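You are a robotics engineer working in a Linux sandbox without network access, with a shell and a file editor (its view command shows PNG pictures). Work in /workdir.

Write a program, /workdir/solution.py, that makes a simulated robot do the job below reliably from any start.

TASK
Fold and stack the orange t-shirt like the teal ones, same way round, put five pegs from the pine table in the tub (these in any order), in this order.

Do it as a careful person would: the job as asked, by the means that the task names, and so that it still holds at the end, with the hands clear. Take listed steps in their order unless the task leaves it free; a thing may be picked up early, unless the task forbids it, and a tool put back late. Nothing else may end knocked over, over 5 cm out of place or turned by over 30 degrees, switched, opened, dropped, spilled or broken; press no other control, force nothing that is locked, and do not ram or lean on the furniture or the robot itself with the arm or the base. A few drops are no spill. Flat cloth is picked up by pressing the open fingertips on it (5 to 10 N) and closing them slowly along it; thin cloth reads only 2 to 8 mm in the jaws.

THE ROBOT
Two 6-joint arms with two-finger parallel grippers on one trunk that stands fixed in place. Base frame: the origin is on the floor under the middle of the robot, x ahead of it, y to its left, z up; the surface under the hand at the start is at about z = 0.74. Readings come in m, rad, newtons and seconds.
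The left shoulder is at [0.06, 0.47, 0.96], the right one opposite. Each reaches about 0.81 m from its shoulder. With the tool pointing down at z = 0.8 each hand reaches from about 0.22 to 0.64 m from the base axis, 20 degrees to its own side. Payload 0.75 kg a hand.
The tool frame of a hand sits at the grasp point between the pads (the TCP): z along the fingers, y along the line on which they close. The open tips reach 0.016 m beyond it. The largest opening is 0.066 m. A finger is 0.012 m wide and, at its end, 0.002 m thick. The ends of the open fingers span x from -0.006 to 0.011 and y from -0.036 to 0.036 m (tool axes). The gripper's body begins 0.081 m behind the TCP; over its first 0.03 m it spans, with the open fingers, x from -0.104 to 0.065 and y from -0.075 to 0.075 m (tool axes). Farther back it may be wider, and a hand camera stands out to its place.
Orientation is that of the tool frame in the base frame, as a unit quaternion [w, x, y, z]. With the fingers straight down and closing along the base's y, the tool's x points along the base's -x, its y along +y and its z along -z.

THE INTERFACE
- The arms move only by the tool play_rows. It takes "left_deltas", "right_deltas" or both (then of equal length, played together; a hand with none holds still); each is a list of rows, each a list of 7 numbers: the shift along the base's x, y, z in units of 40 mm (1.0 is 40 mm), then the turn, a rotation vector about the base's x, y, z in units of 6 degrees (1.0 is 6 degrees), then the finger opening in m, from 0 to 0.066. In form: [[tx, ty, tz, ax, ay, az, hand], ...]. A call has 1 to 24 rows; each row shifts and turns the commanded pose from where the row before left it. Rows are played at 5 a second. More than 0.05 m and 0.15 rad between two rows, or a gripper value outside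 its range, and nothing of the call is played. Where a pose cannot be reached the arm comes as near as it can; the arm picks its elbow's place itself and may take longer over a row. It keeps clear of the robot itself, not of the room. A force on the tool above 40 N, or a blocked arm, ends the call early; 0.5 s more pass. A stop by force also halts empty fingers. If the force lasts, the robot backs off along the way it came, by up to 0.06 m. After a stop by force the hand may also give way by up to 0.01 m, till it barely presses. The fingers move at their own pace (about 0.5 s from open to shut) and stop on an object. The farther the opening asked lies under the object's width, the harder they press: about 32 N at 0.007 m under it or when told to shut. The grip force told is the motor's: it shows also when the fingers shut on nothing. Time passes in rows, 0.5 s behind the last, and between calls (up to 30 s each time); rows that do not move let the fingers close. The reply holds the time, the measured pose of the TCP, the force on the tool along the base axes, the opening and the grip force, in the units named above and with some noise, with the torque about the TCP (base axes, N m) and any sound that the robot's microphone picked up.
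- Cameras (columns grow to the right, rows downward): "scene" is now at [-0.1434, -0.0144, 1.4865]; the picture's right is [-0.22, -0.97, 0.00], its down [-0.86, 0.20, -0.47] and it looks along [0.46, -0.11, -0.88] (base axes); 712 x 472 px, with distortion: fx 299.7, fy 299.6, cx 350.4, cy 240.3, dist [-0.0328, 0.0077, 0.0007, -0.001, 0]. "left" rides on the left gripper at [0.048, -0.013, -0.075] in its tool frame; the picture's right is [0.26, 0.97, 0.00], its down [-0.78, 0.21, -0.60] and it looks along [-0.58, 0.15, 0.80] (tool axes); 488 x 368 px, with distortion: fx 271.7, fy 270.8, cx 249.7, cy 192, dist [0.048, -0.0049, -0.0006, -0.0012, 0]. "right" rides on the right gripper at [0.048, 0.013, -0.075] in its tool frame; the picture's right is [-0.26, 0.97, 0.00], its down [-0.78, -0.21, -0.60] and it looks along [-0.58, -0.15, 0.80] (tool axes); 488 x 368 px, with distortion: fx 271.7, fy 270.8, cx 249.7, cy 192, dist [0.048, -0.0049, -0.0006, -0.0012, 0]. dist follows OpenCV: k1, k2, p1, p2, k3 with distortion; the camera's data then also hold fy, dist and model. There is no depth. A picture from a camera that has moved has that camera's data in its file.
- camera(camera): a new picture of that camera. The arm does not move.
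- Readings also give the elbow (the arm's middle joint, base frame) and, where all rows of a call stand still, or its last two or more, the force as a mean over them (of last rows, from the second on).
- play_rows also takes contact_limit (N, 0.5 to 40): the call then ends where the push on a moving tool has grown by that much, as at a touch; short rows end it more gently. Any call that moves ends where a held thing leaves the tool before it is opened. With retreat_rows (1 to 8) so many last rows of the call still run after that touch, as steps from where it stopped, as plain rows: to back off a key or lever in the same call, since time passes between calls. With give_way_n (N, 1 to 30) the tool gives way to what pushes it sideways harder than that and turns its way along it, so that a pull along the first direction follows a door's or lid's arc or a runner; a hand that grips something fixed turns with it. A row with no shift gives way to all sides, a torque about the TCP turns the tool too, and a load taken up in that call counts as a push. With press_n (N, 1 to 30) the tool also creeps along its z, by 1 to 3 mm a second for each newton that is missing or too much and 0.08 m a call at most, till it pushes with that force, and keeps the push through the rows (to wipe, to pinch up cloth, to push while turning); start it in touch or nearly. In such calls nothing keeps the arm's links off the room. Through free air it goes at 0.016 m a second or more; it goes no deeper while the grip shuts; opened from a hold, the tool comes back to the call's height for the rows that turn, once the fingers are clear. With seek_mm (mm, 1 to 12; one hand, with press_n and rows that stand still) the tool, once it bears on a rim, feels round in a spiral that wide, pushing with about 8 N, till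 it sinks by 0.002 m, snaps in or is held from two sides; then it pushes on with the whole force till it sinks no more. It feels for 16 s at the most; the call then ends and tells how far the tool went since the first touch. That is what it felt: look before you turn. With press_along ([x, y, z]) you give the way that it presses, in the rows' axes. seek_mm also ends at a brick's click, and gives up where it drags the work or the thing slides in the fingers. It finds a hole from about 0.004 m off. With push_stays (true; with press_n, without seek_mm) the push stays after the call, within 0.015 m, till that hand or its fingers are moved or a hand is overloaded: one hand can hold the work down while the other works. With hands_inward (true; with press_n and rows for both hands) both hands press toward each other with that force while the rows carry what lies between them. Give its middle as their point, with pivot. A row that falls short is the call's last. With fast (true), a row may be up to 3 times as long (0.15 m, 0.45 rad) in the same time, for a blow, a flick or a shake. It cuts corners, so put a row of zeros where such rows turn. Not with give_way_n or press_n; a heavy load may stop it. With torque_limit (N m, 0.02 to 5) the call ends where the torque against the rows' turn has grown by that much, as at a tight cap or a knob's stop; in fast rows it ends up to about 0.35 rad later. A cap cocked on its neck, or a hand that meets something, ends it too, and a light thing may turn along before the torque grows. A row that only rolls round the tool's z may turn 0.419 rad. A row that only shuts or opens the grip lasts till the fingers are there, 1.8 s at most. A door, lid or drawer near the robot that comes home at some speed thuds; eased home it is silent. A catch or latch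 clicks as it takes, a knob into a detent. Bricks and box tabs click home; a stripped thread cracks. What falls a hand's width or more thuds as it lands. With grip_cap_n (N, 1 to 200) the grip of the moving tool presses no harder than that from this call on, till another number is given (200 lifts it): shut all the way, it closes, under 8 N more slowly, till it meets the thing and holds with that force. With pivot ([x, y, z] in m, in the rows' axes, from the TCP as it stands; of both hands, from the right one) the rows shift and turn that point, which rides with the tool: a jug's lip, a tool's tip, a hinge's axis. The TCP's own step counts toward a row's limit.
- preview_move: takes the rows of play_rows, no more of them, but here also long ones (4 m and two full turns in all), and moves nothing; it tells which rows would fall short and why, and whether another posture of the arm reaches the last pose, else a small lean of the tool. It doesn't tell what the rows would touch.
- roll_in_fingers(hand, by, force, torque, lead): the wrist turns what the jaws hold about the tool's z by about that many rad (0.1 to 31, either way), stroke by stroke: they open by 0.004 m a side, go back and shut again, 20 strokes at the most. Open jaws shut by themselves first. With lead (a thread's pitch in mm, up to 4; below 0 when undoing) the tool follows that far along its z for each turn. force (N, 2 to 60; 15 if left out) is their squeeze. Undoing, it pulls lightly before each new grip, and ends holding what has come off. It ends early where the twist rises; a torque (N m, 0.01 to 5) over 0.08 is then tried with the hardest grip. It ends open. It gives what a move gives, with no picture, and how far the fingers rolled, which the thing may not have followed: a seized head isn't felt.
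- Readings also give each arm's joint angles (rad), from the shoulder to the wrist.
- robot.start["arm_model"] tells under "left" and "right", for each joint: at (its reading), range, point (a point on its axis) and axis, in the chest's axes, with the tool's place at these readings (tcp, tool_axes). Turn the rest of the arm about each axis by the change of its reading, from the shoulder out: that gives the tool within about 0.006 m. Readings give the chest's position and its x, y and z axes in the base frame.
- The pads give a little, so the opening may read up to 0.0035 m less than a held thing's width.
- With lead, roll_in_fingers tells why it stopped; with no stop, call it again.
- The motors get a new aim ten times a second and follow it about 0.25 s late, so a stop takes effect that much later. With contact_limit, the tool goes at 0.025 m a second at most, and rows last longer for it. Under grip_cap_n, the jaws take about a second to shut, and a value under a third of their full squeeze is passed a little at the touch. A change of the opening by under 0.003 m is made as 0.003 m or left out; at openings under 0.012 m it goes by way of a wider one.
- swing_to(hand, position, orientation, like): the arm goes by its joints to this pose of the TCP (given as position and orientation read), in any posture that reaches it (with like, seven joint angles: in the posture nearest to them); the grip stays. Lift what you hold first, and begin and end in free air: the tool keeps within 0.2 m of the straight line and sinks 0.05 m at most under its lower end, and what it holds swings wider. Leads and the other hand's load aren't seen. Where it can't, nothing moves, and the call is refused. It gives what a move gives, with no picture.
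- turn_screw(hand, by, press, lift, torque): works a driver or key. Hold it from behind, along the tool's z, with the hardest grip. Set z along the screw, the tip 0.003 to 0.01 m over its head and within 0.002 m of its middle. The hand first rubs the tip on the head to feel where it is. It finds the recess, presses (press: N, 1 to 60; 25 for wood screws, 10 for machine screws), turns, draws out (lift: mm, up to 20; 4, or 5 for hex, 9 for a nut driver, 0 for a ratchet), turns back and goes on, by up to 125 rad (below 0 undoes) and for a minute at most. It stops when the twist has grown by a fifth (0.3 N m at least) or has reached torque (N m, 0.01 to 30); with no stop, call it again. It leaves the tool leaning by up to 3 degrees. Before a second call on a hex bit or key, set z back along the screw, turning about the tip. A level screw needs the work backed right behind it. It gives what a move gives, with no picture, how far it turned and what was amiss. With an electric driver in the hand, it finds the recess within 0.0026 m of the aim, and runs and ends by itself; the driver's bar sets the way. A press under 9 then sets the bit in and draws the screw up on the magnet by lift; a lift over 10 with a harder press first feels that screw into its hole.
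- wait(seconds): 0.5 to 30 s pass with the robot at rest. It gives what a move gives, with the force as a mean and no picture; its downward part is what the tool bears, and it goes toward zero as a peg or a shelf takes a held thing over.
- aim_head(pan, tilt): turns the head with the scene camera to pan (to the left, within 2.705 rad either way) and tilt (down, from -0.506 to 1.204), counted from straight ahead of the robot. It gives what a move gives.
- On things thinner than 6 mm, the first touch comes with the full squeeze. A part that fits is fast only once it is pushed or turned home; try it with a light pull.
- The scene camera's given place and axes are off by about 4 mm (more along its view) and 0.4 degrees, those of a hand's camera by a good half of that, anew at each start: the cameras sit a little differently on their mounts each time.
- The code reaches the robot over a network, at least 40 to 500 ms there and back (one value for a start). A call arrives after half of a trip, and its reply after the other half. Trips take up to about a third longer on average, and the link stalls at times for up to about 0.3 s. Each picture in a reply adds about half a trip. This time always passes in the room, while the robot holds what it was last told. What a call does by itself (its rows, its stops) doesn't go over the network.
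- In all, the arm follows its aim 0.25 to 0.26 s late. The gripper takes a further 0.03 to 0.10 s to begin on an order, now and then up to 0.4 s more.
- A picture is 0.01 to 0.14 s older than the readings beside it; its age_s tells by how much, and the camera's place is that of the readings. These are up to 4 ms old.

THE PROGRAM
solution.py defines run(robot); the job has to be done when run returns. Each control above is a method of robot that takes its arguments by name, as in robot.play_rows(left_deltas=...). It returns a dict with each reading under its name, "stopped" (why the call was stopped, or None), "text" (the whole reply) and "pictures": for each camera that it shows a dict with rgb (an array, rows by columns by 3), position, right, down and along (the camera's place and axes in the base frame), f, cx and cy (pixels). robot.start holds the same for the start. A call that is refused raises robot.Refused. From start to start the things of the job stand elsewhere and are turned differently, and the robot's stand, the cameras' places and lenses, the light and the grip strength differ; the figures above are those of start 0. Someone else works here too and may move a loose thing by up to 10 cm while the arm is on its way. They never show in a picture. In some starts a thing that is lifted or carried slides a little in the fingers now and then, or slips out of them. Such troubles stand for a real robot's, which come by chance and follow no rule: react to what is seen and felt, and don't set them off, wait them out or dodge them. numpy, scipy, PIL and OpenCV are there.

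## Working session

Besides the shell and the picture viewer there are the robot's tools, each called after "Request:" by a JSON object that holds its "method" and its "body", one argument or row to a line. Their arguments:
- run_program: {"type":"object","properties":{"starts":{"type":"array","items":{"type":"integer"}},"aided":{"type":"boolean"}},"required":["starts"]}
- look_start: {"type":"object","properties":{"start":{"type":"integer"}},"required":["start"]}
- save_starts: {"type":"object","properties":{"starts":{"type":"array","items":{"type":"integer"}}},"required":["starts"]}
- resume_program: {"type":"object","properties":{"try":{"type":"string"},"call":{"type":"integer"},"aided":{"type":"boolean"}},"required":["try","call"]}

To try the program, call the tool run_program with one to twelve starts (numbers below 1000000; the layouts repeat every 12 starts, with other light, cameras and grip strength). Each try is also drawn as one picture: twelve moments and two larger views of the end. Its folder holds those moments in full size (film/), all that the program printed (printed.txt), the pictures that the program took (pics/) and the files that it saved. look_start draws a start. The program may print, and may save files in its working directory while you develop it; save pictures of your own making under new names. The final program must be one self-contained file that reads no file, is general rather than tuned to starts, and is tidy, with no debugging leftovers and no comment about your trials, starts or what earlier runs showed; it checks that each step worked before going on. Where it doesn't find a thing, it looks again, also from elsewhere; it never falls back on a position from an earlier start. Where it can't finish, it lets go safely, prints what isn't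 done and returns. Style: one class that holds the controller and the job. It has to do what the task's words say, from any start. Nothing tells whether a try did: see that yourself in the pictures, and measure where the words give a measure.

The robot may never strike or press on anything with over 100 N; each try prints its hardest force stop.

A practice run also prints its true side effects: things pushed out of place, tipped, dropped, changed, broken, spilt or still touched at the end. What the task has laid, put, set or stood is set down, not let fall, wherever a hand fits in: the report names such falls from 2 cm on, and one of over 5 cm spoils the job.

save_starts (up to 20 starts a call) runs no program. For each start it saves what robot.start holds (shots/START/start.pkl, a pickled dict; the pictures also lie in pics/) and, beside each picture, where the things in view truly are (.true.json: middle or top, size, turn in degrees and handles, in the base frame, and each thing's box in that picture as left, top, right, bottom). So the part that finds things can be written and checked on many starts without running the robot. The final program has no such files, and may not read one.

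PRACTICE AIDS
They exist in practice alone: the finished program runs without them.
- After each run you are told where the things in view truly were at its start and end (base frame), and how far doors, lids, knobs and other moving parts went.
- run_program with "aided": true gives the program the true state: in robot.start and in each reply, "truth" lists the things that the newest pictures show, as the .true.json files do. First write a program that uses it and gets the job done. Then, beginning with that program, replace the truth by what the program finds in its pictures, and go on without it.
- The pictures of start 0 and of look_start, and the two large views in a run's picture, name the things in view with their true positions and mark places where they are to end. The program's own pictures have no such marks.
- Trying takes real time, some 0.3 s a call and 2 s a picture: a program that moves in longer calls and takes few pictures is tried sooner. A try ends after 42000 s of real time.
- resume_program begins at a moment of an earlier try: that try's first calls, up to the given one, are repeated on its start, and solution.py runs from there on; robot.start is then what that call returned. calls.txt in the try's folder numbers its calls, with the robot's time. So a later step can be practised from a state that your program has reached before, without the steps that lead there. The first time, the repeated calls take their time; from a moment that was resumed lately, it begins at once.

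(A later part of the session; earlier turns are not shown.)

View /workdir/runs/011_start24/film.png

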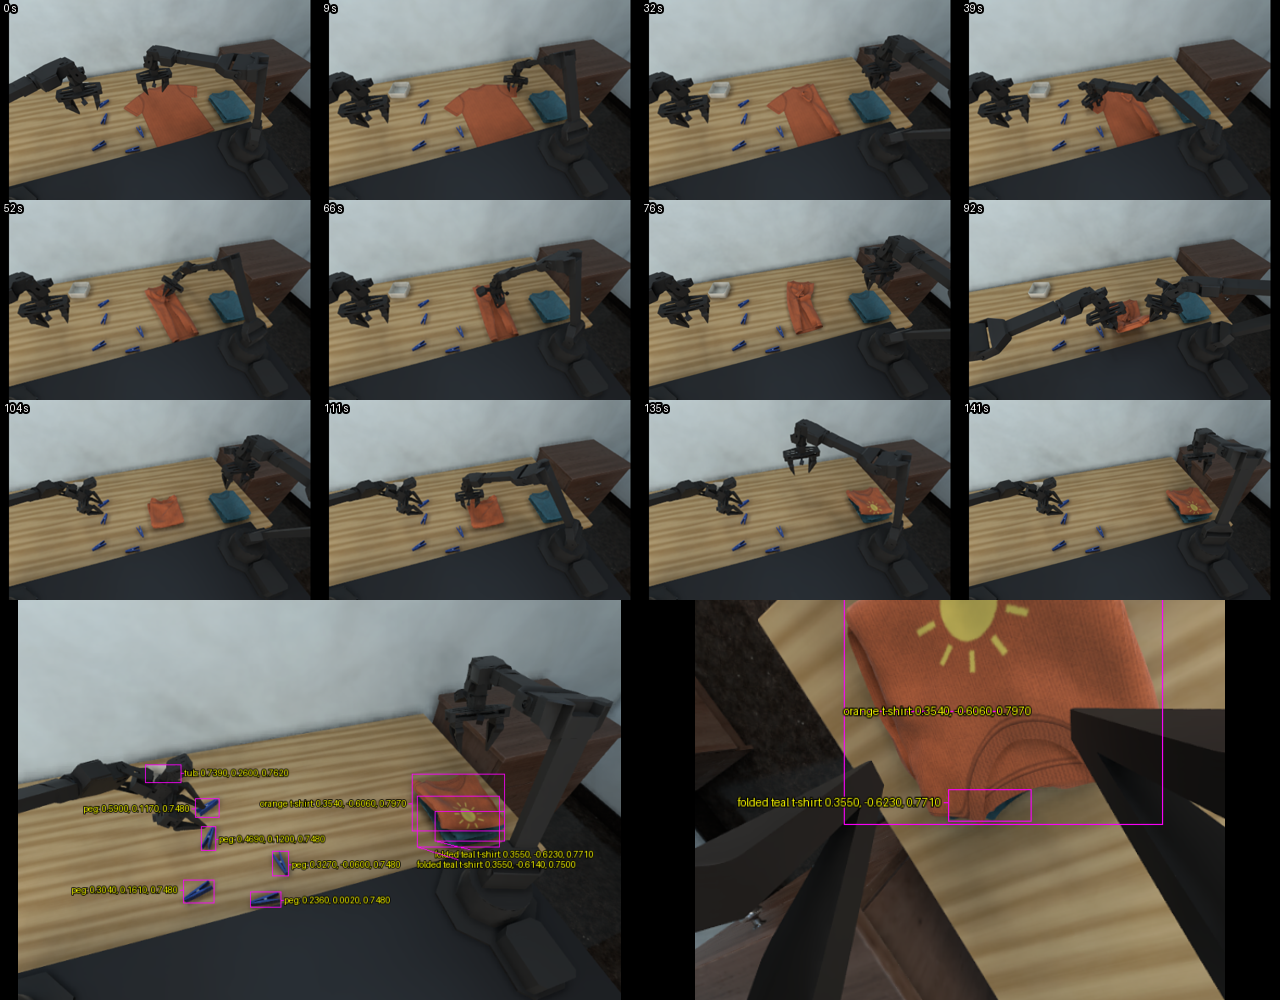

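```bash
cd /workdir; python3 - <<'E'
import cv2,numpy as np
rows=[]
for s in (0,1,2,3,4,5,8,9,10,11,12):
    im=cv2.imread(f'runs/012_start{s}/film.png'); r=[]
    for k in (2,3,4,5,6,7,8,9,11):
        a=im[(k//4)*200+45:(k//4)*200+165,(k%4)*320+110:(k%4)*320+290].copy(); r.append(a)
    r=np.hstack(r); cv2.putText(r,str(s),(3,16),0,0.6,(0,0,255),2); rows.append(r)
cv2.imwrite('pics/e2.png',np.vstack(rows))
E
for s in 0 1 2 3 4 5 7 8 9 10 11 12; do echo == $s; grep -E "SHIRT (strip|packet)" runs/012_start$s/log.txt | cut -c9-200; done; sed -n '399,474p' runs/011_start24/solution.py; head -1 runs/011_start24/log.txt | cut -c180-
```

```text
== 0
 strip own (0.028,-0.041,0.006) (0.030,0.063,0.008) (0.370,-0.046,0.018) (0.393,-0.005,0.017) neck (0.444,-0.002,0.002) top 0.044 mid (0.250,-0.006,0.009)
 packet own (0.388,-0.014,0.028) (0.403,0.072,0.008) (0.380,-0.068,0.011) (0.400,-0.014,0.016) neck (0.451,-0.014,0.002) top 0.059 mid (0.328,-0.011,0.014)
== 1
 strip own (0.021,-0.038,0.007) (0.031,0.055,0.017) (0.380,-0.011,0.028) (0.375,0.023,0.013) neck (0.431,-0.005,0.002) top 0.043 mid (0.238,0.008,0.010)
 packet own (0.364,0.043,0.026) (0.360,0.039,0.012) (0.382,-0.018,0.016) (0.376,0.012,0.011) neck (0.432,-0.013,0.002) top 0.066 mid (0.322,0.005,0.016)
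== 2
 strip own (0.027,-0.058,0.007) (0.048,0.066,0.006) (0.384,-0.039,0.014) (0.373,0.034,0.017) neck (0.449,0.008,0.002) top 0.042 mid (0.255,0.002,0.008)
 packet own (0.414,-0.050,0.024) (0.366,0.066,0.017) (0.392,-0.047,0.008) (0.379,0.031,0.015) neck (0.455,0.001,0.002) top 0.045 mid (0.331,0.002,0.014)
== 3
 strip own (0.030,-0.066,0.006) (0.034,0.074,0.014) (0.387,-0.000,0.015) (0.361,0.030,0.016) neck (0.444,0.010,0.002) top 0.039 mid (0.250,0.002,0.009)
 packet own (0.399,-0.022,0.027) (0.385,0.064,0.029) (0.394,-0.011,0.009) (0.370,0.020,0.015) neck (0.451,-0.001,0.002) top 0.054 mid (0.328,0.002,0.014)
== 4
 strip own (0.020,-0.013,0.008) (0.011,0.077,0.007) (0.337,-0.005,0.045) (0.372,0.057,0.007) neck (0.438,0.026,0.002) top 0.045 mid (0.242,0.009,0.007)
 packet own (0.414,-0.007,0.004) (0.406,0.100,0.015) (0.354,-0.030,0.022) (0.376,0.032,0.006) neck (0.441,-0.001,0.002) top 0.049 mid (0.327,-0.003,0.013)
== 5
 strip own (0.057,-0.144,0.002) (0.014,0.074,0.006) (0.364,-0.000,0.025) (0.373,0.036,0.013) neck (0.435,0.008,0.002) top 0.038 mid (0.240,0.002,0.008)
 packet own (0.349,-0.010,0.049) (0.377,0.125,0.002) (0.379,-0.021,0.009) (0.385,0.028,0.012) neck (0.446,0.004,0.002) top 0.052 mid (0.322,0.006,0.013)
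== 7
 strip own (0.038,-0.049,0.006) (0.042,0.066,0.009) (0.382,-0.041,0.020) (0.392,0.031,0.011) neck (0.453,0.004,0.002) top 0.038 mid (0.258,0.001,0.008)
 packet own (0.391,-0.048,0.026) (0.364,0.058,0.020) (0.389,-0.054,0.009) (0.401,0.024,0.011) neck (0.462,-0.006,0.002) top 0.043 mid (0.332,-0.003,0.013)
== 8
 strip own (-0.003,-0.108,0.002) (0.027,0.087,0.005) (0.363,0.013,0.039) (0.331,-0.003,0.018) neck (0.431,0.016,0.002) top 0.043 mid (0.236,0.018,0.008)
 packet own (0.431,-0.096,0.013) (0.377,0.087,0.010) (0.382,0.009,0.022) (0.334,-0.009,0.016) neck (0.436,0.006,0.002) top 0.036 mid (0.322,0.012,0.011)
== 9
 strip own (0.048,-0.068,0.005) (0.031,0.071,0.007) (0.310,0.063,0.021) (0.395,0.035,0.017) neck (0.459,0.019,0.002) top 0.044 mid (0.262,0.003,0.008)
 packet own (0.416,-0.058,0.023) (0.411,0.085,0.020) (0.313,0.056,0.023) (0.394,0.019,0.014) neck (0.455,0.002,0.002) top 0.049 mid (0.335,-0.006,0.013)
== 10
 strip own (0.024,-0.055,0.007) (0.032,0.043,0.005) (0.382,-0.016,0.024) (0.372,0.037,0.010) neck (0.443,0.008,0.002) top 0.045 mid (0.249,0.004,0.009)
 packet own (0.404,-0.046,0.025) (0.370,0.047,0.012) (0.397,-0.036,0.010) (0.378,0.025,0.008) neck (0.449,0.000,0.002) top 0.051 mid (0.329,-0.006,0.013)
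== 11
 strip own (0.021,-0.068,0.007) (0.034,0.067,0.006) (0.384,-0.019,0.018) (0.368,0.020,0.019) neck (0.443,-0.000,0.002) top 0.036 mid (0.248,0.001,0.008)
 packet own (0.416,-0.006,0.023) (0.362,0.100,0.010) (0.397,-0.022,0.009) (0.377,0.019,0.019) neck (0.453,-0.000,0.002) top 0.053 mid (0.327,0.005,0.013)
== 12
 strip own (0.031,-0.054,0.006) (0.030,0.064,0.011) (0.381,-0.039,0.017) (0.385,0.009,0.018) neck (0.446,-0.003,0.002) top 0.030 mid (0.251,-0.006,0.008)
 packet own (0.168,0.017,0.061) (0.285,0.103,0.010) (0.379,-0.050,0.016) (0.391,-0.001,0.019) neck (0.452,-0.010,0.002) top 0.084 mid (0.287,0.001,0.015)
def place(s,V):
    p=s.xy(V['su'],0); q=p+np.array([max(0,0.27-s.o[0]),max(0,-0.2-s.o[1])])
    s.slide('right',p,q,s.a+np.pi/2,s.a+np.pi/2,w=0.05,how='force',force=4,low=0.035); s.move_frame(p,q,0)
    s.park(); s.look('scene'); s.shirt('slid raw'); s.refit(STRIP); s.refit(STRIP); s.shirt('slid')
def hem2(s,V):
    G={}; w=V['hw']; end={}; top={}
    for h,sg in (('left',1),('right',-1)):
        ve=sg*(0.092+edge(s,[(u,sg*0.092) for u in (0.015,0.025,0.035)],sg*s.v,0.008)); h0=0.004
        if V['P']==1: uv=(w/2+V['hu'],ve-sg*0.022); d0=-sg*s.v; d1=d0
        elif V['P']==2: k=(V['hL']-w/2)*0.707; uv=(k+0.004,ve-sg*(k+0.004)); d0=(-s.u-sg*s.v)*0.707; d1=(s.u-sg*s.v)*0.707
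        else: uv=(0.015,ve-sg*(V['hL']-w/2)); d0=-s.u; d1=-s.u
        p=s.xy(*uv); base=d0*D(25)
        if V['P']==3:
            y0=y1=s.a; L0=s.lean_for(h,p,0.05,s.v,base=-sg*s.v*D(25)); h0+=w/2*np.sin(np.linalg.norm(L0))
        else:
            y0,y1=ang(d0),ang(d1); L0=base
            while not fits(h,xyz(p,0.08),orient(y0,L0),0.007) and np.linalg.norm(L0)<0.8: L0=L0+d0*0.02
        poly=np.array([[0,sg*0.02],[0,ve],[0.07,ve]])[::sg]
        G[h]=dict(p=p,R=orient(y0,L0),w=w,h0=h0,poly=poly,ph=0.007,y0=y0,y1=y1,L0=L0,sg=sg,v=uv[1],u=uv[0])
    s.moves({h:[(xyz(g['p'],0.2),g['R'],w)] for h,g in G.items()},tag='ready')
    s.pinch2(G)
    H=V['hH']; u0=(V['hx']-s.o[0])/s.u[0]; span=np.interp(H,[0.16,0.2,0.24,0.28],[0.36,0.33,0.295,0.26])
    def pts(h,L):
        g=G[h]; out=[]
        for u,z,f in L:
            p=s.xy(u,g['v'])+g['e']; y=g['y0']+((g['y1']-g['y0']+np.pi)%(2*np.pi)-np.pi)*f
            b=g['L0']*(1-f)-g['sg']*s.v*D(22)*f
            out.append((xyz(p,z),orient(y,s.lean_for(h,p,z,base=b)),0))
        return out
    ok=s.moves({h:pts(h,[(G[h]['u'],0.03,0),(0.0,0.12,0.1),(u0,H,0.3)]) for h in G},step=0.03,tag='lift')
    s.look('scene','right'); t=s.shirt('lifted')
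    uc=s.uv(t['neck'])[0] if t else u0+span; say('   SPAN',uc-u0)
    uf=uc-0.218; ue=uc-0.012-G['left']['u']
    s.moves({h:pts(h,[(uf,min(H,0.19),0.5),(uf+0.09,0.14,0.7),(ue-0.04,0.07,0.9),(ue,0.028,1)]) for h in G},step=0.03,tag='lay')
    s.look('scene')
    s.moves({h:[(None,None,0.025)] for h in G},tag='open')
    s.moves({h:[(s.ctip(h)-s.cmd[h][1].apply([0,0,0.04]),None,None),(s.ctip(h)-s.cmd[h][1].apply([0,0,0.1]),None,None)] for h in G},tag='away')
    s.moves({'left':[(xyz((0.42,0.10),0.16),orient(-np.pi/2,(0,-D(40))),0.066)],'right':[(xyz((0.26,-0.48),0.28),orient(0),0.066)]},tag='park')
    s.setframe(s.xy(uc-0.435,0),s.a); s.look('scene'); s.refit(PACK,0.012); s.shirt('half')
PACK=[[0.21,-0.095],[0.21,0.095],[0.432,0.095],[0.452,0.055],[0.435,0],[0.452,-0.055],[0.432,-0.095],[0.21,-0.095]]
def measure(s):
    uf=0.215-edge(s,[(0.215,v) for v in (-0.05,-0.03,-0.015,0,0.015,0.03,0.05)],-s.u,0.01)
    vl=0.095+edge(s,[(u,0.095) for u in (0.26,0.28,0.3,0.32,0.34)],s.v); vr=-0.095-edge(s,[(u,-0.095) for u in (0.26,0.28,0.3,0.32,0.34)],-s.v,0.025)
    say('   PACK',round(uf,3),round(vl,3),round(vr,3)); return uf,vl,vr
def finish(s,C):
    h='right'; c=s.ctip(h); s.play({h:[(c,s.cmd[h][1],0.035)]},'open')
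    s.go(h,(c-s.cmd[h][1].apply([0,0,0.05]),None,None),(c+[0.02,-0.02,0.16],None,None),tag='away')
    s.go(h,(xyz((0.42,-0.2),0.3),orient(0),0.066)); s.look('scene','left'); s.shirt('end')
    snap(s,C,0.22)
def flip(s,V):
    h='right'; t=s.known['pile']; C=np.array(t['centre'][:2]); A=D(t['yaw']+90); U=unit(A); W=perp(U)
    P=lambda u,v,z: xyz(C+u*U+v*W,z)
    uf,vl,vr=measure(s); um=(uf+0.44)/2; w=V['tw']; L=V['tL']; H=V['H']; ln=V['pl']
    if V['T']==1:
        y=s.a+np.pi/2; vm=(vl+vr)/2; a=s.xy(uf+L-w/2,vm)
        s.pinch2({h:dict(p=a,R=orient(y),w=w,h0=0.005,poly=[[uf,-0.05],[uf,0.05]],ph=0.012)},hover=0.1,low=0.045)
        q=s.xy(uf+0.12,vm); hl=V['hl']; y1=A-np.pi/2; far=V['far']
        for seg in [[(xyz(a,0.03),None,0),(xyz(s.xy(uf+0.03,vm),0.12),None,0),(xyz(q,0.22),orient(y,-s.u*hl),0),(xyz(q,0.29),None,0)],
          [((xyz(q,0.29)+P(far,0,0.29))/2,orient((y+y1)/2,-unit((y+y1)/2-np.pi/2)*hl),0),(P(far,0,0.29),orient(y1,U*hl),0)],
          [(P(far-0.02,0,0.25 if far<0.14 else 0.22),None,0),(P(0.04,0,0.18),None,0)],
          [(P(-0.05,0,0.12),orient(y1),0),(P(-0.105,0,0.07),orient(y1),0)]]:
            s.go(h,*seg,step=0.035,tag='carry'); s.look('left')
        return finish(s,C)
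    a=s.xy(um,vl-L+w/2*np.cos(ln)); l0=s.lean_for(h,a,0.05,s.u,base=-s.v*ln)
    s.pinch2({h:dict(p=a,R=orient(s.a,l0),w=w,h0=(0.001 if ln else 0.006)+w/2*np.sin(ln),poly=[[uf+0.02,vl],[um+0.03,vl]],ph=0.018)},hover=0.1,low=0.045)
    a=s.ctip(h)[:2]; end=P(0,-0.08,0.068); via=P(0,0.2,0)
    pts=[(1-f)**2*a+2*f*(1-f)*via[:2]+f*f*end[:2] for f in np.linspace(0,1,200)]; S=np.r_[0,np.cumsum(np.linalg.norm(np.diff(pts,axis=0),axis=1))]; T=S[-1]
    way=[(xyz(a,0.02),None,0)]; n=int(T/0.03); H2=max(H,0.125)
    for k in range(1,n+1):
        d=T*k/n; p=pts[min(199,np.searchsorted(S,d))]; f=min(1,d/0.3)
        z=np.interp(d,[0,0.03,0.06,0.1,min(T-0.22,0.3),T-0.13,T],[0.02,0.6*H,0.85*H,H,H2,H2,0.068])
        way.append((xyz(p,z),orient(s.a+(A-s.a)*f,s.lean_for(h,p,z,base=(f-1)*s.v*ln+W*V['el']*f)),0))
    for i,j in ((0,n//4),(n//4,n//2),(n//2,3*n//4),(3*n//4,n+1)):
        s.go(h,*way[i:j],step=0.047,tag='carry'); s.look('left')
    finish(s,C)

.22, 'P': 3, 'hw': 0.05, 'hu': 0.002, 'hL': 0.03, 'hH': 0.22, 'hx': 0.2, 'T': 2, 'tw': 0.05, 'tL': 0.035, 'pl': 0, 'H': 0.1, 'el': np.float64(0.6108652381980153), 'hl': np.float64(0.6108652381980153), 'far': 0.17}
```

View /workdir/pics/e2.png

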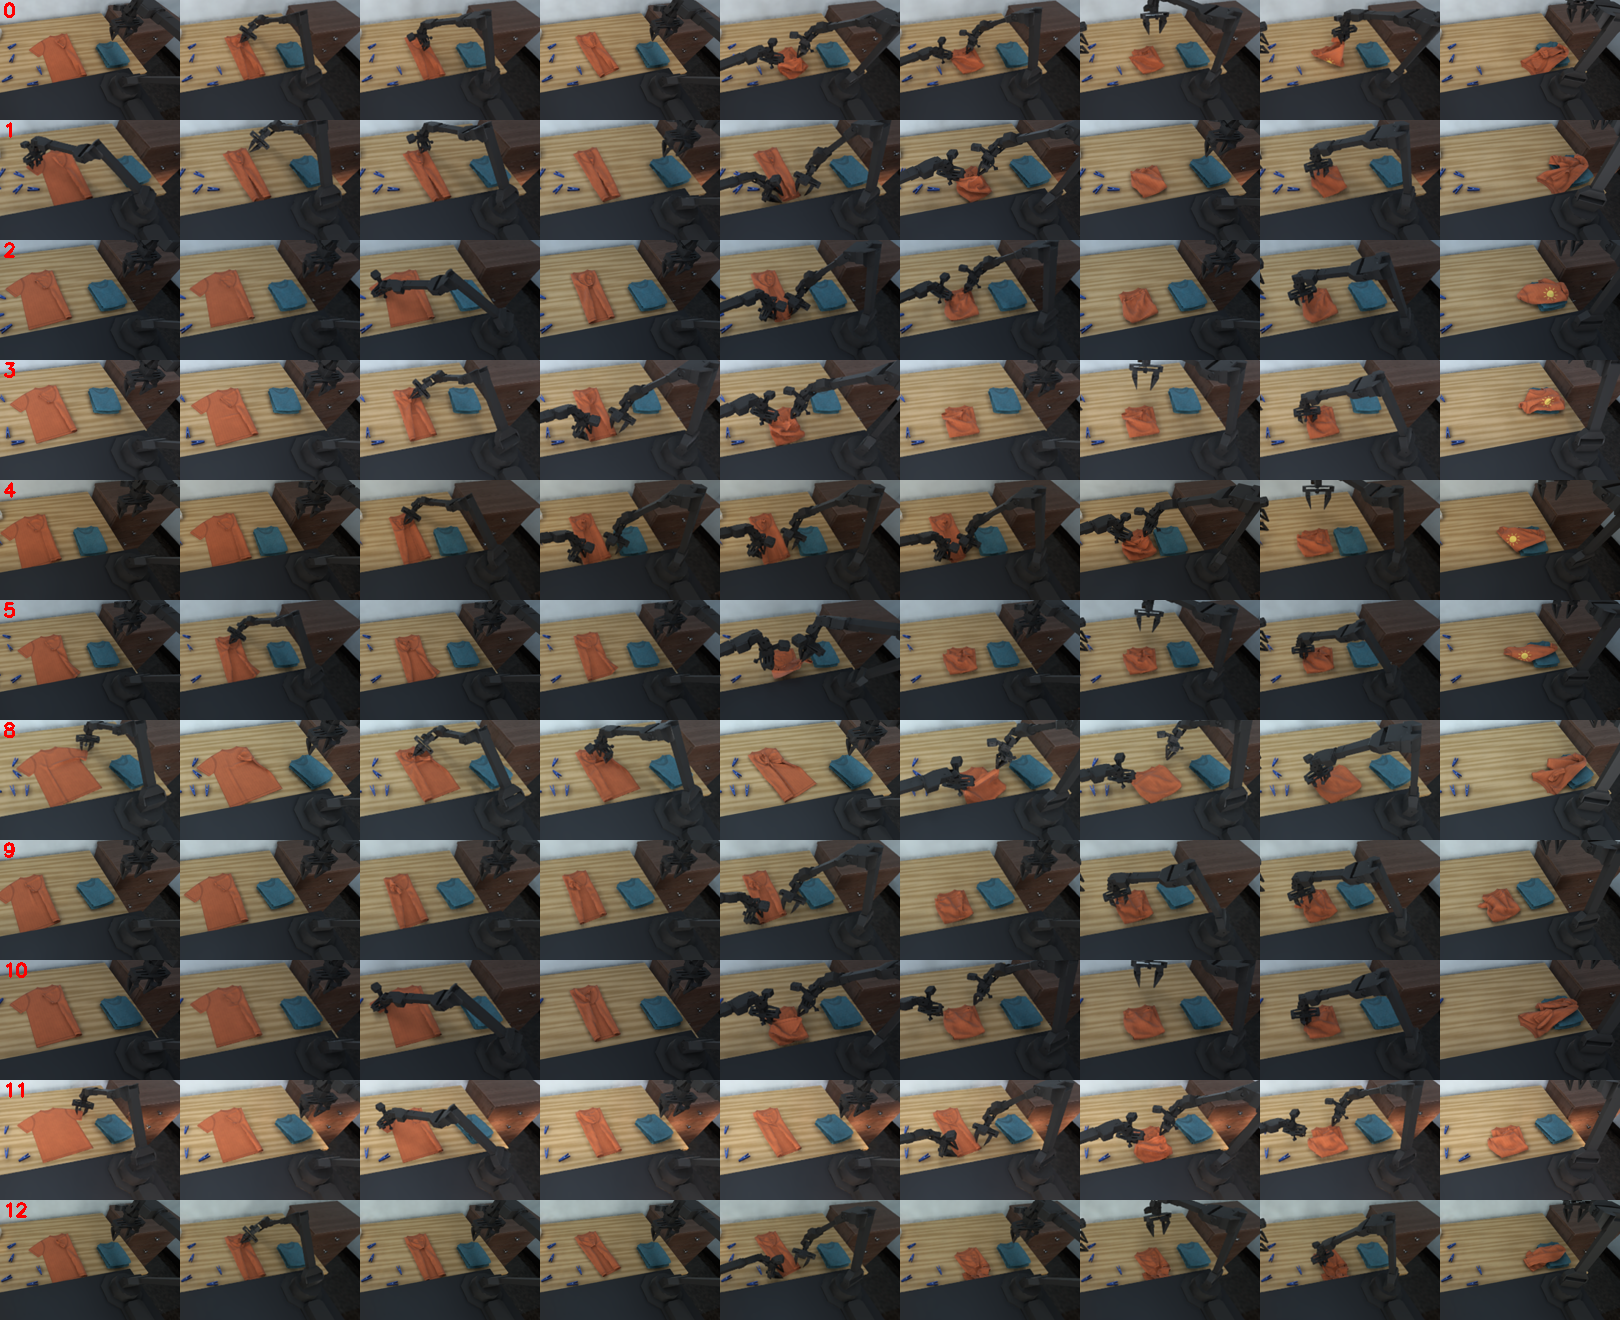

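```bash
cd /workdir; for s in 0 1 7 8 12 13 19 20 24 25 31 32; do echo $s $(head -1 runs/011_start$s/log.txt | cut -c180- | sed 's/np.float64//g; s/\(\.[0-9]\{3\}\)[0-9]*/\1/g'); grep -E "SHIRT (half|end)" runs/011_start$s/log.txt | cut -c1-260; done; python3 - <<'E'
import cv2,numpy as np
rows=[]
for s in (7,19,31,25,1):
    im=cv2.imread(f'runs/011_start{s}/film.png'); r=[]
    for k in (6,7,8,9,10):
        a=im[(k//4)*200+20:(k//4)*200+165,(k%4)*320+110:(k%4)*320+290]; r.append(cv2.resize(a,(270,218)))
    r.append(im[690:908,330:570]); r=np.hstack(r); cv2.putText(r,str(s),(3,16),0,0.6,(0,0,255),2); rows.append(r)
cv2.imwrite('pics/e3.png',np.vstack(rows))
E
```

```text
0 .22, 'P': 1, 'hw': 0.04, 'hu': 0.002, 'hL': 0.03, 'hH': 0.22, 'hx': 0.2, 'T': 2, 'tw': 0.05, 'tL': 0.035, 'pl': 0, 'H': 0.1, 'el': (0.610), 'hl': (0.610), 'far': 0.17}
   SHIRT half own [[0.424, 0.007, 0.004], [0.365, 0.106, 0.033], [0.352, -0.03, 0.018], [0.355, -0.014, 0.01]] neck [0.414, -0.012, 0.002] top 0.786 open 0.29 centre [0.311, 0.002, 0.013] corners [[0.224, -0.096], [0.401, -0.112], [0.376, 0.13], [0.22, 0.089]]
   SHIRT end own [[0.362, -0.318, 0.002], [0.299, -0.494, 0.045], [0.302, -0.216, 0.009], [0.282, -0.19, 0.023]] neck [0.306, -0.135, 0.019] top 0.817 open 0.29 centre [0.269, -0.3, 0.037] corners [[0.288, -0.519], [0.343, -0.15], [0.303, -0.135], [0.231, -0.4
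1 .22, 'P': 1, 'hw': 0.04, 'hu': 0.002, 'hL': 0.03, 'hH': 0.25, 'hx': 0.2, 'T': 2, 'tw': 0.066, 'tL': 0.045, 'pl': (0.610), 'H': 0.1, 'el': (0.610), 'hl': (0.610), 'far': 0.17}
   SHIRT half own [[0.4, -0.083, 0.03], [0.344, 0.106, 0.02], [0.345, -0.044, 0.006], [0.283, -0.244, 0.002]] neck [0.408, -0.011, 0.002] top 0.79 open 0.41 centre [0.296, -0.013, 0.011] corners [[0.197, -0.18], [0.283, -0.244], [0.4, 0.097], [0.211, 0.094]]
   SHIRT end own [[0.408, -0.375, 0.021], [0.335, -0.519, 0.04], [0.331, -0.36, 0.047], [0.338, -0.299, 0.001]] neck [0.38, -0.386, 0.054] top 0.853 open 0.34 centre [0.283, -0.398, 0.047] corners [[0.309, -0.54], [0.417, -0.369], [0.324, -0.226], [0.194, -0.3
7 .17, 'P': 1, 'hw': 0.04, 'hu': 0.002, 'hL': 0.03, 'hH': 0.22, 'hx': 0.2, 'T': 1, 'tw': 0.05, 'tL': 0.035, 'pl': 0, 'H': 0.1, 'el': (0.610), 'hl': (0.610), 'far': 0.17}
   SHIRT half own [[0.405, -0.057, 0.02], [0.351, 0.048, 0.038], [0.354, 0.009, 0.013], [0.366, -0.026, 0.012]] neck [0.422, 0.004, 0.002] top 0.797 open 0.26 centre [0.313, -0.009, 0.015] corners [[0.416, -0.094], [0.41, 0.096], [0.229, 0.082], [0.224, -0.087
   SHIRT end own [[0.448, -0.384, 0.059], [0.483, -0.486, 0.043], [0.5, -0.527, 0.03], [0.406, -0.416, 0.067]] neck [0.465, -0.443, 0.077] top 0.833 open 0.26 centre [0.376, -0.441, 0.061] corners [[0.497, -0.533], [0.453, -0.354], [0.255, -0.38], [0.281, -0.4
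8 .17, 'P': 1, 'hw': 0.04, 'hu': 0.002, 'hL': 0.03, 'hH': 0.25, 'hx': 0.2, 'T': 2, 'tw': 0.05, 'tL': 0.028, 'pl': 0, 'H': 0.14, 'el': (0.872), 'hl': (0.610), 'far': 0.17}
   SHIRT half own [[0.403, 0.032, 0.007], [0.366, 0.116, 0.021], [0.351, -0.041, 0.009], [0.342, 0.002, 0.009]] neck [0.403, -0.028, 0.002] top 0.786 open 0.31 centre [0.302, 0.008, 0.012] corners [[0.206, -0.076], [0.366, -0.134], [0.384, 0.129], [0.214, 0.10
   SHIRT end own [[0.354, -0.331, 0.002], [0.299, -0.435, 0.043], [0.29, -0.219, 0.011], [0.298, -0.241, 0.037]] neck [0.336, -0.184, 0.021] top 0.827 open 0.27 centre [0.259, -0.317, 0.04] corners [[0.245, -0.484], [0.309, -0.454], [0.322, -0.171], [0.168, -0
12 0.22, 'P': 2, 'hw': 0.045, 'hu': 0.002, 'hL': 0.035, 'hH': 0.22, 'hx': 0.2, 'T': 2, 'tw': 0.05, 'tL': 0.035, 'pl': 0, 'H': 0.1, 'el': (0.610), 'hl': (0.610), 'far': 0.17}
   SHIRT half own [[0.414, -0.054, 0.013], [0.392, 0.054, 0.011], [0.359, -0.01, 0.026], [0.364, 0.028, 0.01]] neck [0.436, -0.011, 0.002] top 0.785 open 0.31 centre [0.318, -0.007, 0.012] corners [[0.231, -0.103], [0.425, -0.112], [0.426, 0.087], [0.214, 0.08
   SHIRT end own [[0.344, -0.308, 0.008], [0.274, -0.434, 0.062], [0.283, -0.227, 0.009], [0.317, -0.237, 0.029]] neck [0.343, -0.16, 0.022] top 0.82 open 0.28 centre [0.259, -0.297, 0.035] corners [[0.271, -0.482], [0.362, -0.18], [0.328, -0.139], [0.193, -0.
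13 0.22, 'P': 2, 'hw': 0.045, 'hu': 0.002, 'hL': 0.035, 'hH': 0.25, 'hx': 0.2, 'T': 2, 'tw': 0.066, 'tL': 0.045, 'pl': (0.610), 'H': 0.1, 'el': (0.610), 'hl': (0.610), 'far': 0.17}
   SHIRT half own [[0.467, -0.063, 0.028], [0.174, -0.034, 0.006], [0.333, 0.27, 0.002], [0.324, 0.017, 0.017]] neck [0.447, 0.029, 0.002] top 0.786 open 0.49 centre [0.318, 0.029, 0.01] corners [[0.174, -0.034], [0.467, -0.063], [0.333, 0.27], [0.238, 0.209]]
   SHIRT end own [[0.005, -0.294, 0.037], [0.032, -0.353, 0.042], [-0.13, -0.263, 0.001], [0.02, -0.316, 0.043]] neck [0.007, -0.199, 0.002] top 0.819 open 0.34 centre [0.017, -0.34, 0.036] corners [[-0.015, -0.49], [0.113, -0.407], [0.059, -0.18], [-0.13, -0.
19 .17, 'P': 2, 'hw': 0.045, 'hu': 0.002, 'hL': 0.035, 'hH': 0.22, 'hx': 0.2, 'T': 1, 'tw': 0.05, 'tL': 0.035, 'pl': 0, 'H': 0.1, 'el': (0.610), 'hl': (0.610), 'far': 0.17}
   SHIRT half own [[0.417, -0.068, 0.018], [0.396, 0.069, 0.01], [0.36, -0.034, 0.012], [0.354, 0.028, 0.012]] neck [0.438, 0.003, 0.002] top 0.781 open 0.32 centre [0.319, -0.001, 0.011] corners [[0.234, -0.102], [0.435, -0.099], [0.42, 0.104], [0.215, 0.095]
   SHIRT end own [[0.43, -0.395, 0.051], [0.389, -0.505, 0.045], [0.36, -0.422, 0.058], [0.358, -0.47, 0.062]] neck [0.43, -0.464, 0.043] top 0.835 open 0.26 centre [0.321, -0.44, 0.062] corners [[0.412, -0.528], [0.446, -0.359], [0.25, -0.382], [0.221, -0.518
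20 .17, 'P': 2, 'hw': 0.045, 'hu': 0.002, 'hL': 0.035, 'hH': 0.25, 'hx': 0.2, 'T': 2, 'tw': 0.05, 'tL': 0.028, 'pl': 0, 'H': 0.14, 'el': (0.872), 'hl': (0.610), 'far': 0.17}
   SHIRT half own [[0.396, -0.072, 0.005], [0.377, 0.078, 0.007], [0.342, -0.077, 0.011], [0.347, -0.022, 0.009]] neck [0.422, -0.048, 0.002] top 0.786 open 0.35 centre [0.304, -0.025, 0.011] corners [[0.207, -0.116], [0.391, -0.155], [0.391, 0.094], [0.224, 0
   SHIRT end own [[0.375, -0.299, 0.002], [0.31, -0.482, 0.053], [0.289, -0.25, 0.009], [0.297, -0.24, 0.038]] neck [0.337, -0.171, 0.016] top 0.816 open 0.31 centre [0.272, -0.322, 0.032] corners [[0.303, -0.527], [0.361, -0.176], [0.337, -0.171], [0.239, -0.
24 .22, 'P': 3, 'hw': 0.05, 'hu': 0.002, 'hL': 0.03, 'hH': 0.22, 'hx': 0.2, 'T': 2, 'tw': 0.05, 'tL': 0.035, 'pl': 0, 'H': 0.1, 'el': (0.610), 'hl': (0.610), 'far': 0.17}
   SHIRT half own [[0.422, -0.059, 0.024], [0.422, 0.042, 0.021], [0.354, -0.021, 0.029], [0.358, -0.019, 0.013]] neck [0.413, 0.002, 0.002] top 0.782 open 0.27 centre [0.314, -0.003, 0.013] corners [[0.429, -0.087], [0.405, 0.093], [0.222, 0.09], [0.222, -0.0
   SHIRT end own [[0.398, -0.298, 0.043], [0.378, -0.42, 0.051], [0.329, -0.37, 0.046], [0.335, -0.35, 0.055]] neck [0.38, -0.386, 0.057] top 0.827 open 0.26 centre [0.286, -0.383, 0.057] corners [[0.362, -0.478], [0.403, -0.289], [0.212, -0.295], [0.188, -0.4
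25 .22, 'P': 3, 'hw': 0.05, 'hu': 0.002, 'hL': 0.03, 'hH': 0.25, 'hx': 0.2, 'T': 2, 'tw': 0.066, 'tL': 0.045, 'pl': (0.610), 'H': 0.1, 'el': (0.610), 'hl': (0.610), 'far': 0.17}
   SHIRT half own [[0.209, 0.092, 0.012], [0.423, 0.064, 0.02], [0.401, 0.007, 0.009], [0.367, -0.213, 0.002]] neck [0.446, 0.041, 0.002] top 0.788 open 0.46 centre [0.326, 0.013, 0.01] corners [[0.27, -0.167], [0.367, -0.213], [0.422, 0.151], [0.209, 0.092]]
   SHIRT end own [[0.172, -0.36, 0.023], [0.254, -0.424, 0.051], [0.262, -0.427, 0.054], [0.26, -0.251, 0.001]] neck [0.303, -0.436, 0.043] top 0.831 open 0.28 centre [0.208, -0.423, 0.052] corners [[0.125, -0.522], [0.291, -0.552], [0.268, -0.26], [0.229, -0.
31 0.17, 'P': 3, 'hw': 0.05, 'hu': 0.002, 'hL': 0.03, 'hH': 0.22, 'hx': 0.2, 'T': 1, 'tw': 0.05, 'tL': 0.035, 'pl': 0, 'H': 0.1, 'el': (0.610), 'hl': (0.610), 'far': 0.17}
   SHIRT half own [[0.392, 0.006, 0.043], [0.387, 0.106, 0.012], [0.355, 0.005, 0.02], [0.34, 0.011, 0.008]] neck [0.422, 0.024, 0.002] top 0.79 open 0.32 centre [0.315, 0.021, 0.012] corners [[0.242, -0.091], [0.413, -0.085], [0.393, 0.148], [0.205, 0.108]]
   SHIRT end own [[0.434, -0.387, 0.039], [0.39, -0.532, 0.01], [0.323, -0.392, 0.056], [0.429, -0.364, 0.008]] neck [0.39, -0.399, 0.047] top 0.828 open 0.29 centre [0.315, -0.434, 0.055] corners [[0.394, -0.538], [0.419, -0.332], [0.217, -0.39], [0.195, -0.5
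32 0.17, 'P': 3, 'hw': 0.05, 'hu': 0.002, 'hL': 0.03, 'hH': 0.25, 'hx': 0.2, 'T': 2, 'tw': 0.05, 'tL': 0.028, 'pl': 0, 'H': 0.14, 'el': (0.872), 'hl': (0.610), 'far': 0.17}
   SHIRT half own [[0.408, -0.063, 0.033], [0.212, -0.088, 0.005], [0.422, 0.16, 0.002], [0.294, -0.06, 0.024]] neck [0.423, -0.107, 0.002] top 0.784 open 0.43 centre [0.319, -0.033, 0.012] corners [[0.232, -0.121], [0.42, -0.163], [0.415, 0.17], [0.243, 0.089
   SHIRT end own [[0.309, -0.183, 0.004], [0.124, -0.242, 0.002], [0.23, -0.367, 0.057], [0.212, -0.257, 0.026]] neck [0.332, -0.271, 0.02] top 0.811 open 0.33 centre [0.233, -0.29, 0.035] corners [[0.208, -0.457], [0.333, -0.406], [0.292, -0.163], [0.122, -0.
```

View /workdir/pics/e3.png

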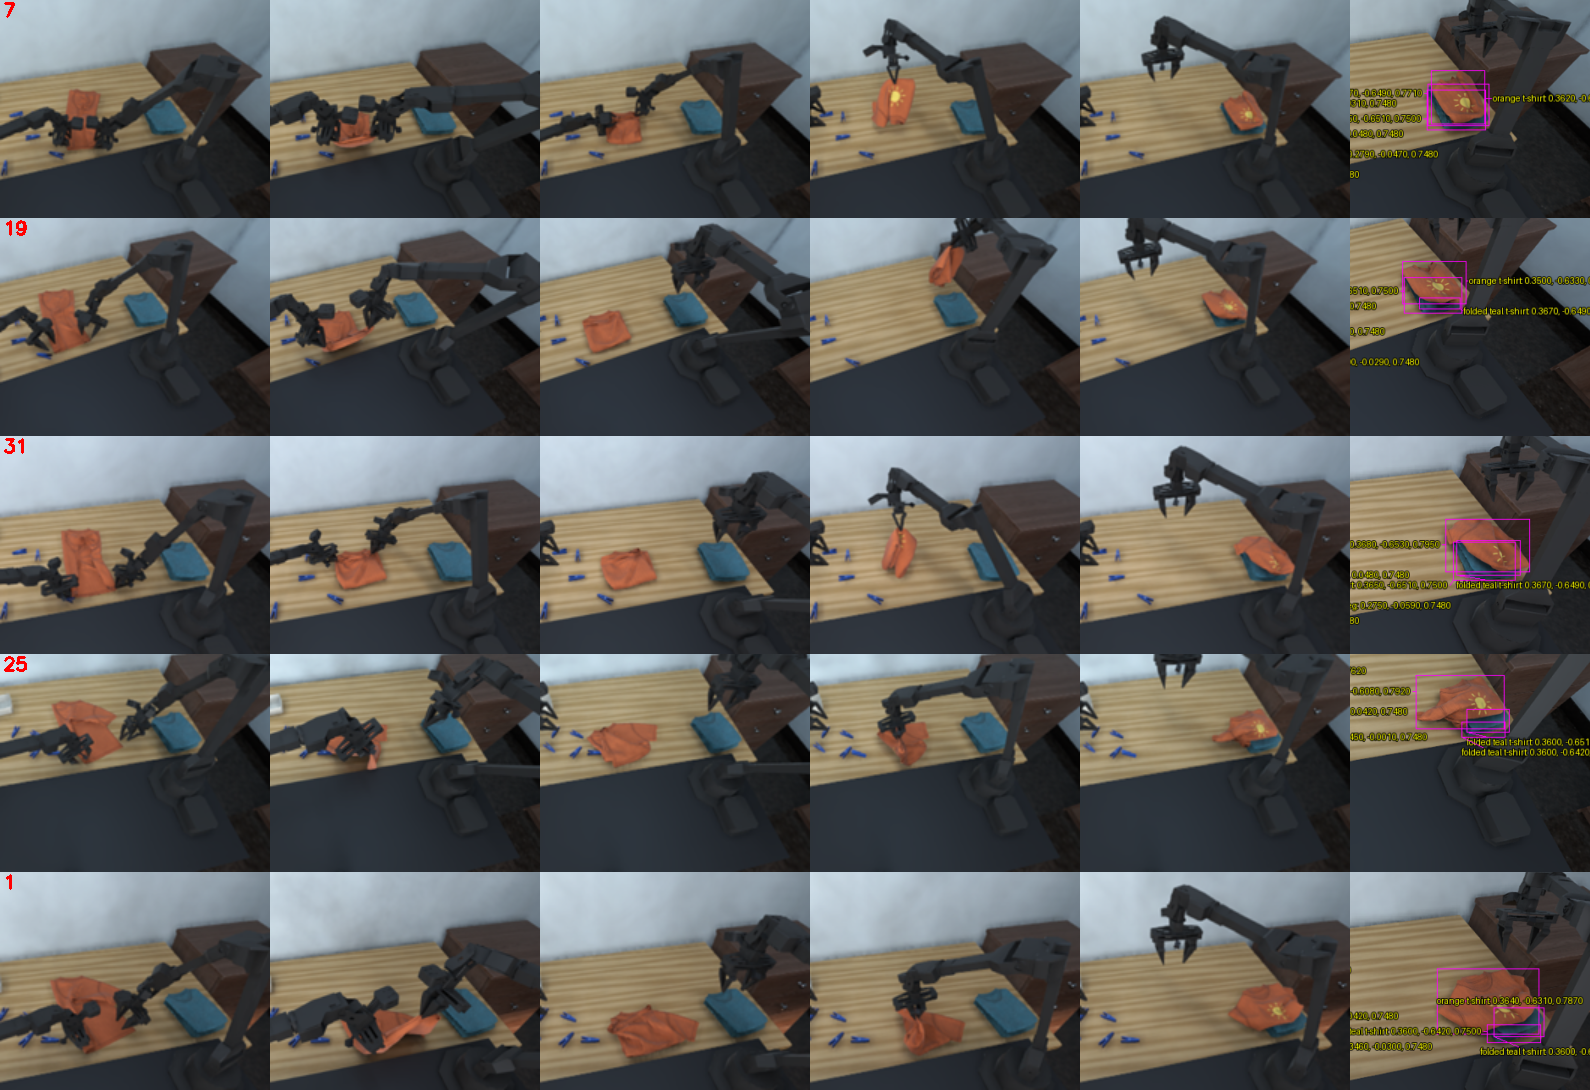

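```bash
cd /workdir; python3 - <<'E'
import cv2,numpy as np
rows=[]
for r_,ss in (('008',(0,1,7,8,12,13,19,20)),('010',(0,7,12,19,24))):
  for s in ss:
    im=cv2.imread(f'runs/{r_}_start{s}/film.png'); r=[]
    for k in (3,4,5,6,7,8,9,10,11):
        a=im[(k//4)*200+45:(k//4)*200+165,(k%4)*320+110:(k%4)*320+290].copy(); r.append(a)
    r=np.hstack(r); cv2.putText(r,r_+'/'+str(s),(3,16),0,0.6,(0,0,255),2); rows.append(r)
cv2.imwrite('pics/e2.png',np.vstack(rows))
E
sed -n '261,277p' runs/008_start0/solution.py; sed -n '276,314p' runs/009_start0/solution.py | cut -c1-200
```

```text
def half(s,V):
    h='right'; w=V['hw']; opt=V['opt']; fwd=s.u if opt==1 else -s.u; sg=1 if opt==1 else -1
    edge=0 if opt==1 else 0.435
    if V['along']=='u':
        L=V['hL']; ua=edge+sg*(L-w/2); ub=0.435-edge-sg*(L+w/2*0.8-0.004); y=s.a+np.pi/2
    else:
        ua=edge+sg*V['hL']; ub=0.435-ua; y=s.a
    a=s.xy(ua,V['v']); b=s.xy(ub,V['v'])
    base=-fwd*V['l0']
    l0=s.lean_for(h,a,0.02,dirn=None if V['along']=='u' else s.u,base=base,reach=0.592)
    l1=fwd*V['l1']
    ok=s.pinch(h,a,orient(y,l0),w,hover=0.06,h0=V.get('h0',0.002),low=0.03)
    s.look(h)
    s.roll(h,b,y,y,l0,l1,V['hh'],0.025,shots=(4,8))
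    s.look('scene')
    release(s,h,fwd,0.012 if V['along']=='u' else 0.02,0.025,0.028)
    s.park(); s.look('scene'); s.shirt('half')
def transfer(s,V):
    h='right'; t=s.known['pile']; C=np.array(t['centre'][:2]); A=D(t['yaw']+90); U=unit(A); W=perp(U)
    P=lambda u,v,z: xyz(C+u*U+v*W,z)
    uf=0.215-edge(s,[(0.215,v) for v in (-0.03,-0.015,0,0.015,0.03)],-s.u)
    vl=0.095+edge(s,[(u,0.095) for u in (0.28,0.3,0.32,0.34)],s.v); vr=-0.095-edge(s,[(u,-0.095) for u in (0.28,0.3,0.32,0.34)],-s.v)
    say('   PACK',uf,vl,vr); vm=(vl+vr)/2; um=(uf+0.44)/2; m=V['m']; w=V['tw']; L=V['tL']
    s.go('left',(xyz((0.42,0.05),0.16),orient(-np.pi/2,(0,-D(40))),0.066))
    if m=='T1':
        y=s.a+(0 if V.get('pleat') else np.pi/2); ln=V['pl']
        a=s.xy(uf+(0.015 if V.get('pleat') else L-w/2*np.cos(ln)),vm)
        s.pinch(h,a,orient(y,s.u*ln),w,h0=0.003+w/2*np.sin(ln),hover=0.1,low=0.045); s.look(h)
        q=s.xy(uf+0.1,vm); hl=V['hl']; y1=A-(np.pi if V.get('pleat') else np.pi/2); far=V['far']
        if V.get('pleat'): y1=A+np.pi*0.8
        path(s,h,[[(xyz(a,0.03),None,0),(xyz(s.xy(uf+0.03,vm),0.12),orient(y,s.u*ln*0.5),0),(xyz(q,0.22),orient(y,-s.u*hl),0),(xyz(q-[0.05,0.03],0.3),None,0)],
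          [((xyz(q,0.3)+P(far,0,0.3))/2,orient((y+y1)/2,-unit((y+y1)/2-np.pi/2)*hl),0),(P(far,0,0.3),orient(y1,U*hl),0)],
          [(P(far-0.01,0,0.26 if far<0.13 else 0.23),None,0),(P(0.04,0,0.19),None,0)],
          [(P(-0.05,0,0.125),orient(y1),0),(P(-0.105,0,0.07),orient(y1),0)]])
    elif m=='T2':
        a=s.xy(um,vl-L+w/2); H=V['H']
        s.pinch(h,a,orient(s.a),w,h0=0.005,hover=0.1,low=0.05); s.look(h)
        path(s,h,[[(xyz(a,0.03),None,0),(xyz(s.xy(um,vl-0.05),min(H,0.11)),None,0),(xyz(s.xy(um,vl-0.15),H),None,0)],
          [(xyz(s.xy(um,vl-0.26),H+0.01),None,0)],
          [(P(0,0.07,max(H+0.02,0.11)),orient(A),0)],
          [(P(0,-0.02,0.06+H*0.4),orient(A,W*D(20)),0),(P(0,-0.085,0.07),orient(A,W*D(35)),0)]])
    else:
        H=V['H']; cu,cv=V['at']; n=np.array([cu,cv])/np.hypot(cu,cv)
        e=np.array([um+cu*(um-uf),vm+cv*(vl-vm)]); ln=V['pl']; nn=n[0]*s.u+n[1]*s.v; y=ang(nn)+np.pi/2
        a=s.xy(*(e-n*(L-w/2*np.cos(ln))))
        s.pinch(h,a,orient(y,-nn*ln),w,h0=0.005+w/2*np.sin(ln),hover=0.1,low=0.05); s.look(h)
        b=P(cu*0.1,cv*0.085,0.068); a3=xyz(a,H); b3=b.copy(); b3[2]=TABLE+H; f=lambda k:a3+(b3-a3)*k
        if cv==0:
            segs=[[(xyz(a,0.03),None,0),(xyz(a-[0.01,0.06],0.04),orient(y+D(40)),0),(P(0.17,0.1,H),orient(y+D(70)),0)],[(P(0.1,0.03,H),orient(y+D(45)),0)],[(P(0.02,0,H),orient(y+D(15)),0)],[(b,orient(
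        else:
            segs=[[(xyz(a,0.025),None,0),(f(0.3),None,0)],[(f(0.55),None,0)],[(f(0.78),orient(y-s.a+A,-nn*ln*0.7),0)],[(b,orient(y-s.a+A,-nn*ln*(0.7 if cu==0 else 0)),0)]]
        path(s,h,segs)
    c=s.ctip(h); s.play({h:[(c,s.cmd[h][1],0.035)]},'open')
    s.go(h,(c-s.cmd[h][1].apply([0,0,0.05]),None,None),(c+[0.02,0,0.16],None,None),tag='away')
    s.go(h,(xyz((0.42,-0.2),0.3),orient(0),0.066)); s.look('scene','left'); s.shirt('end')
    closeup(s,C)
```

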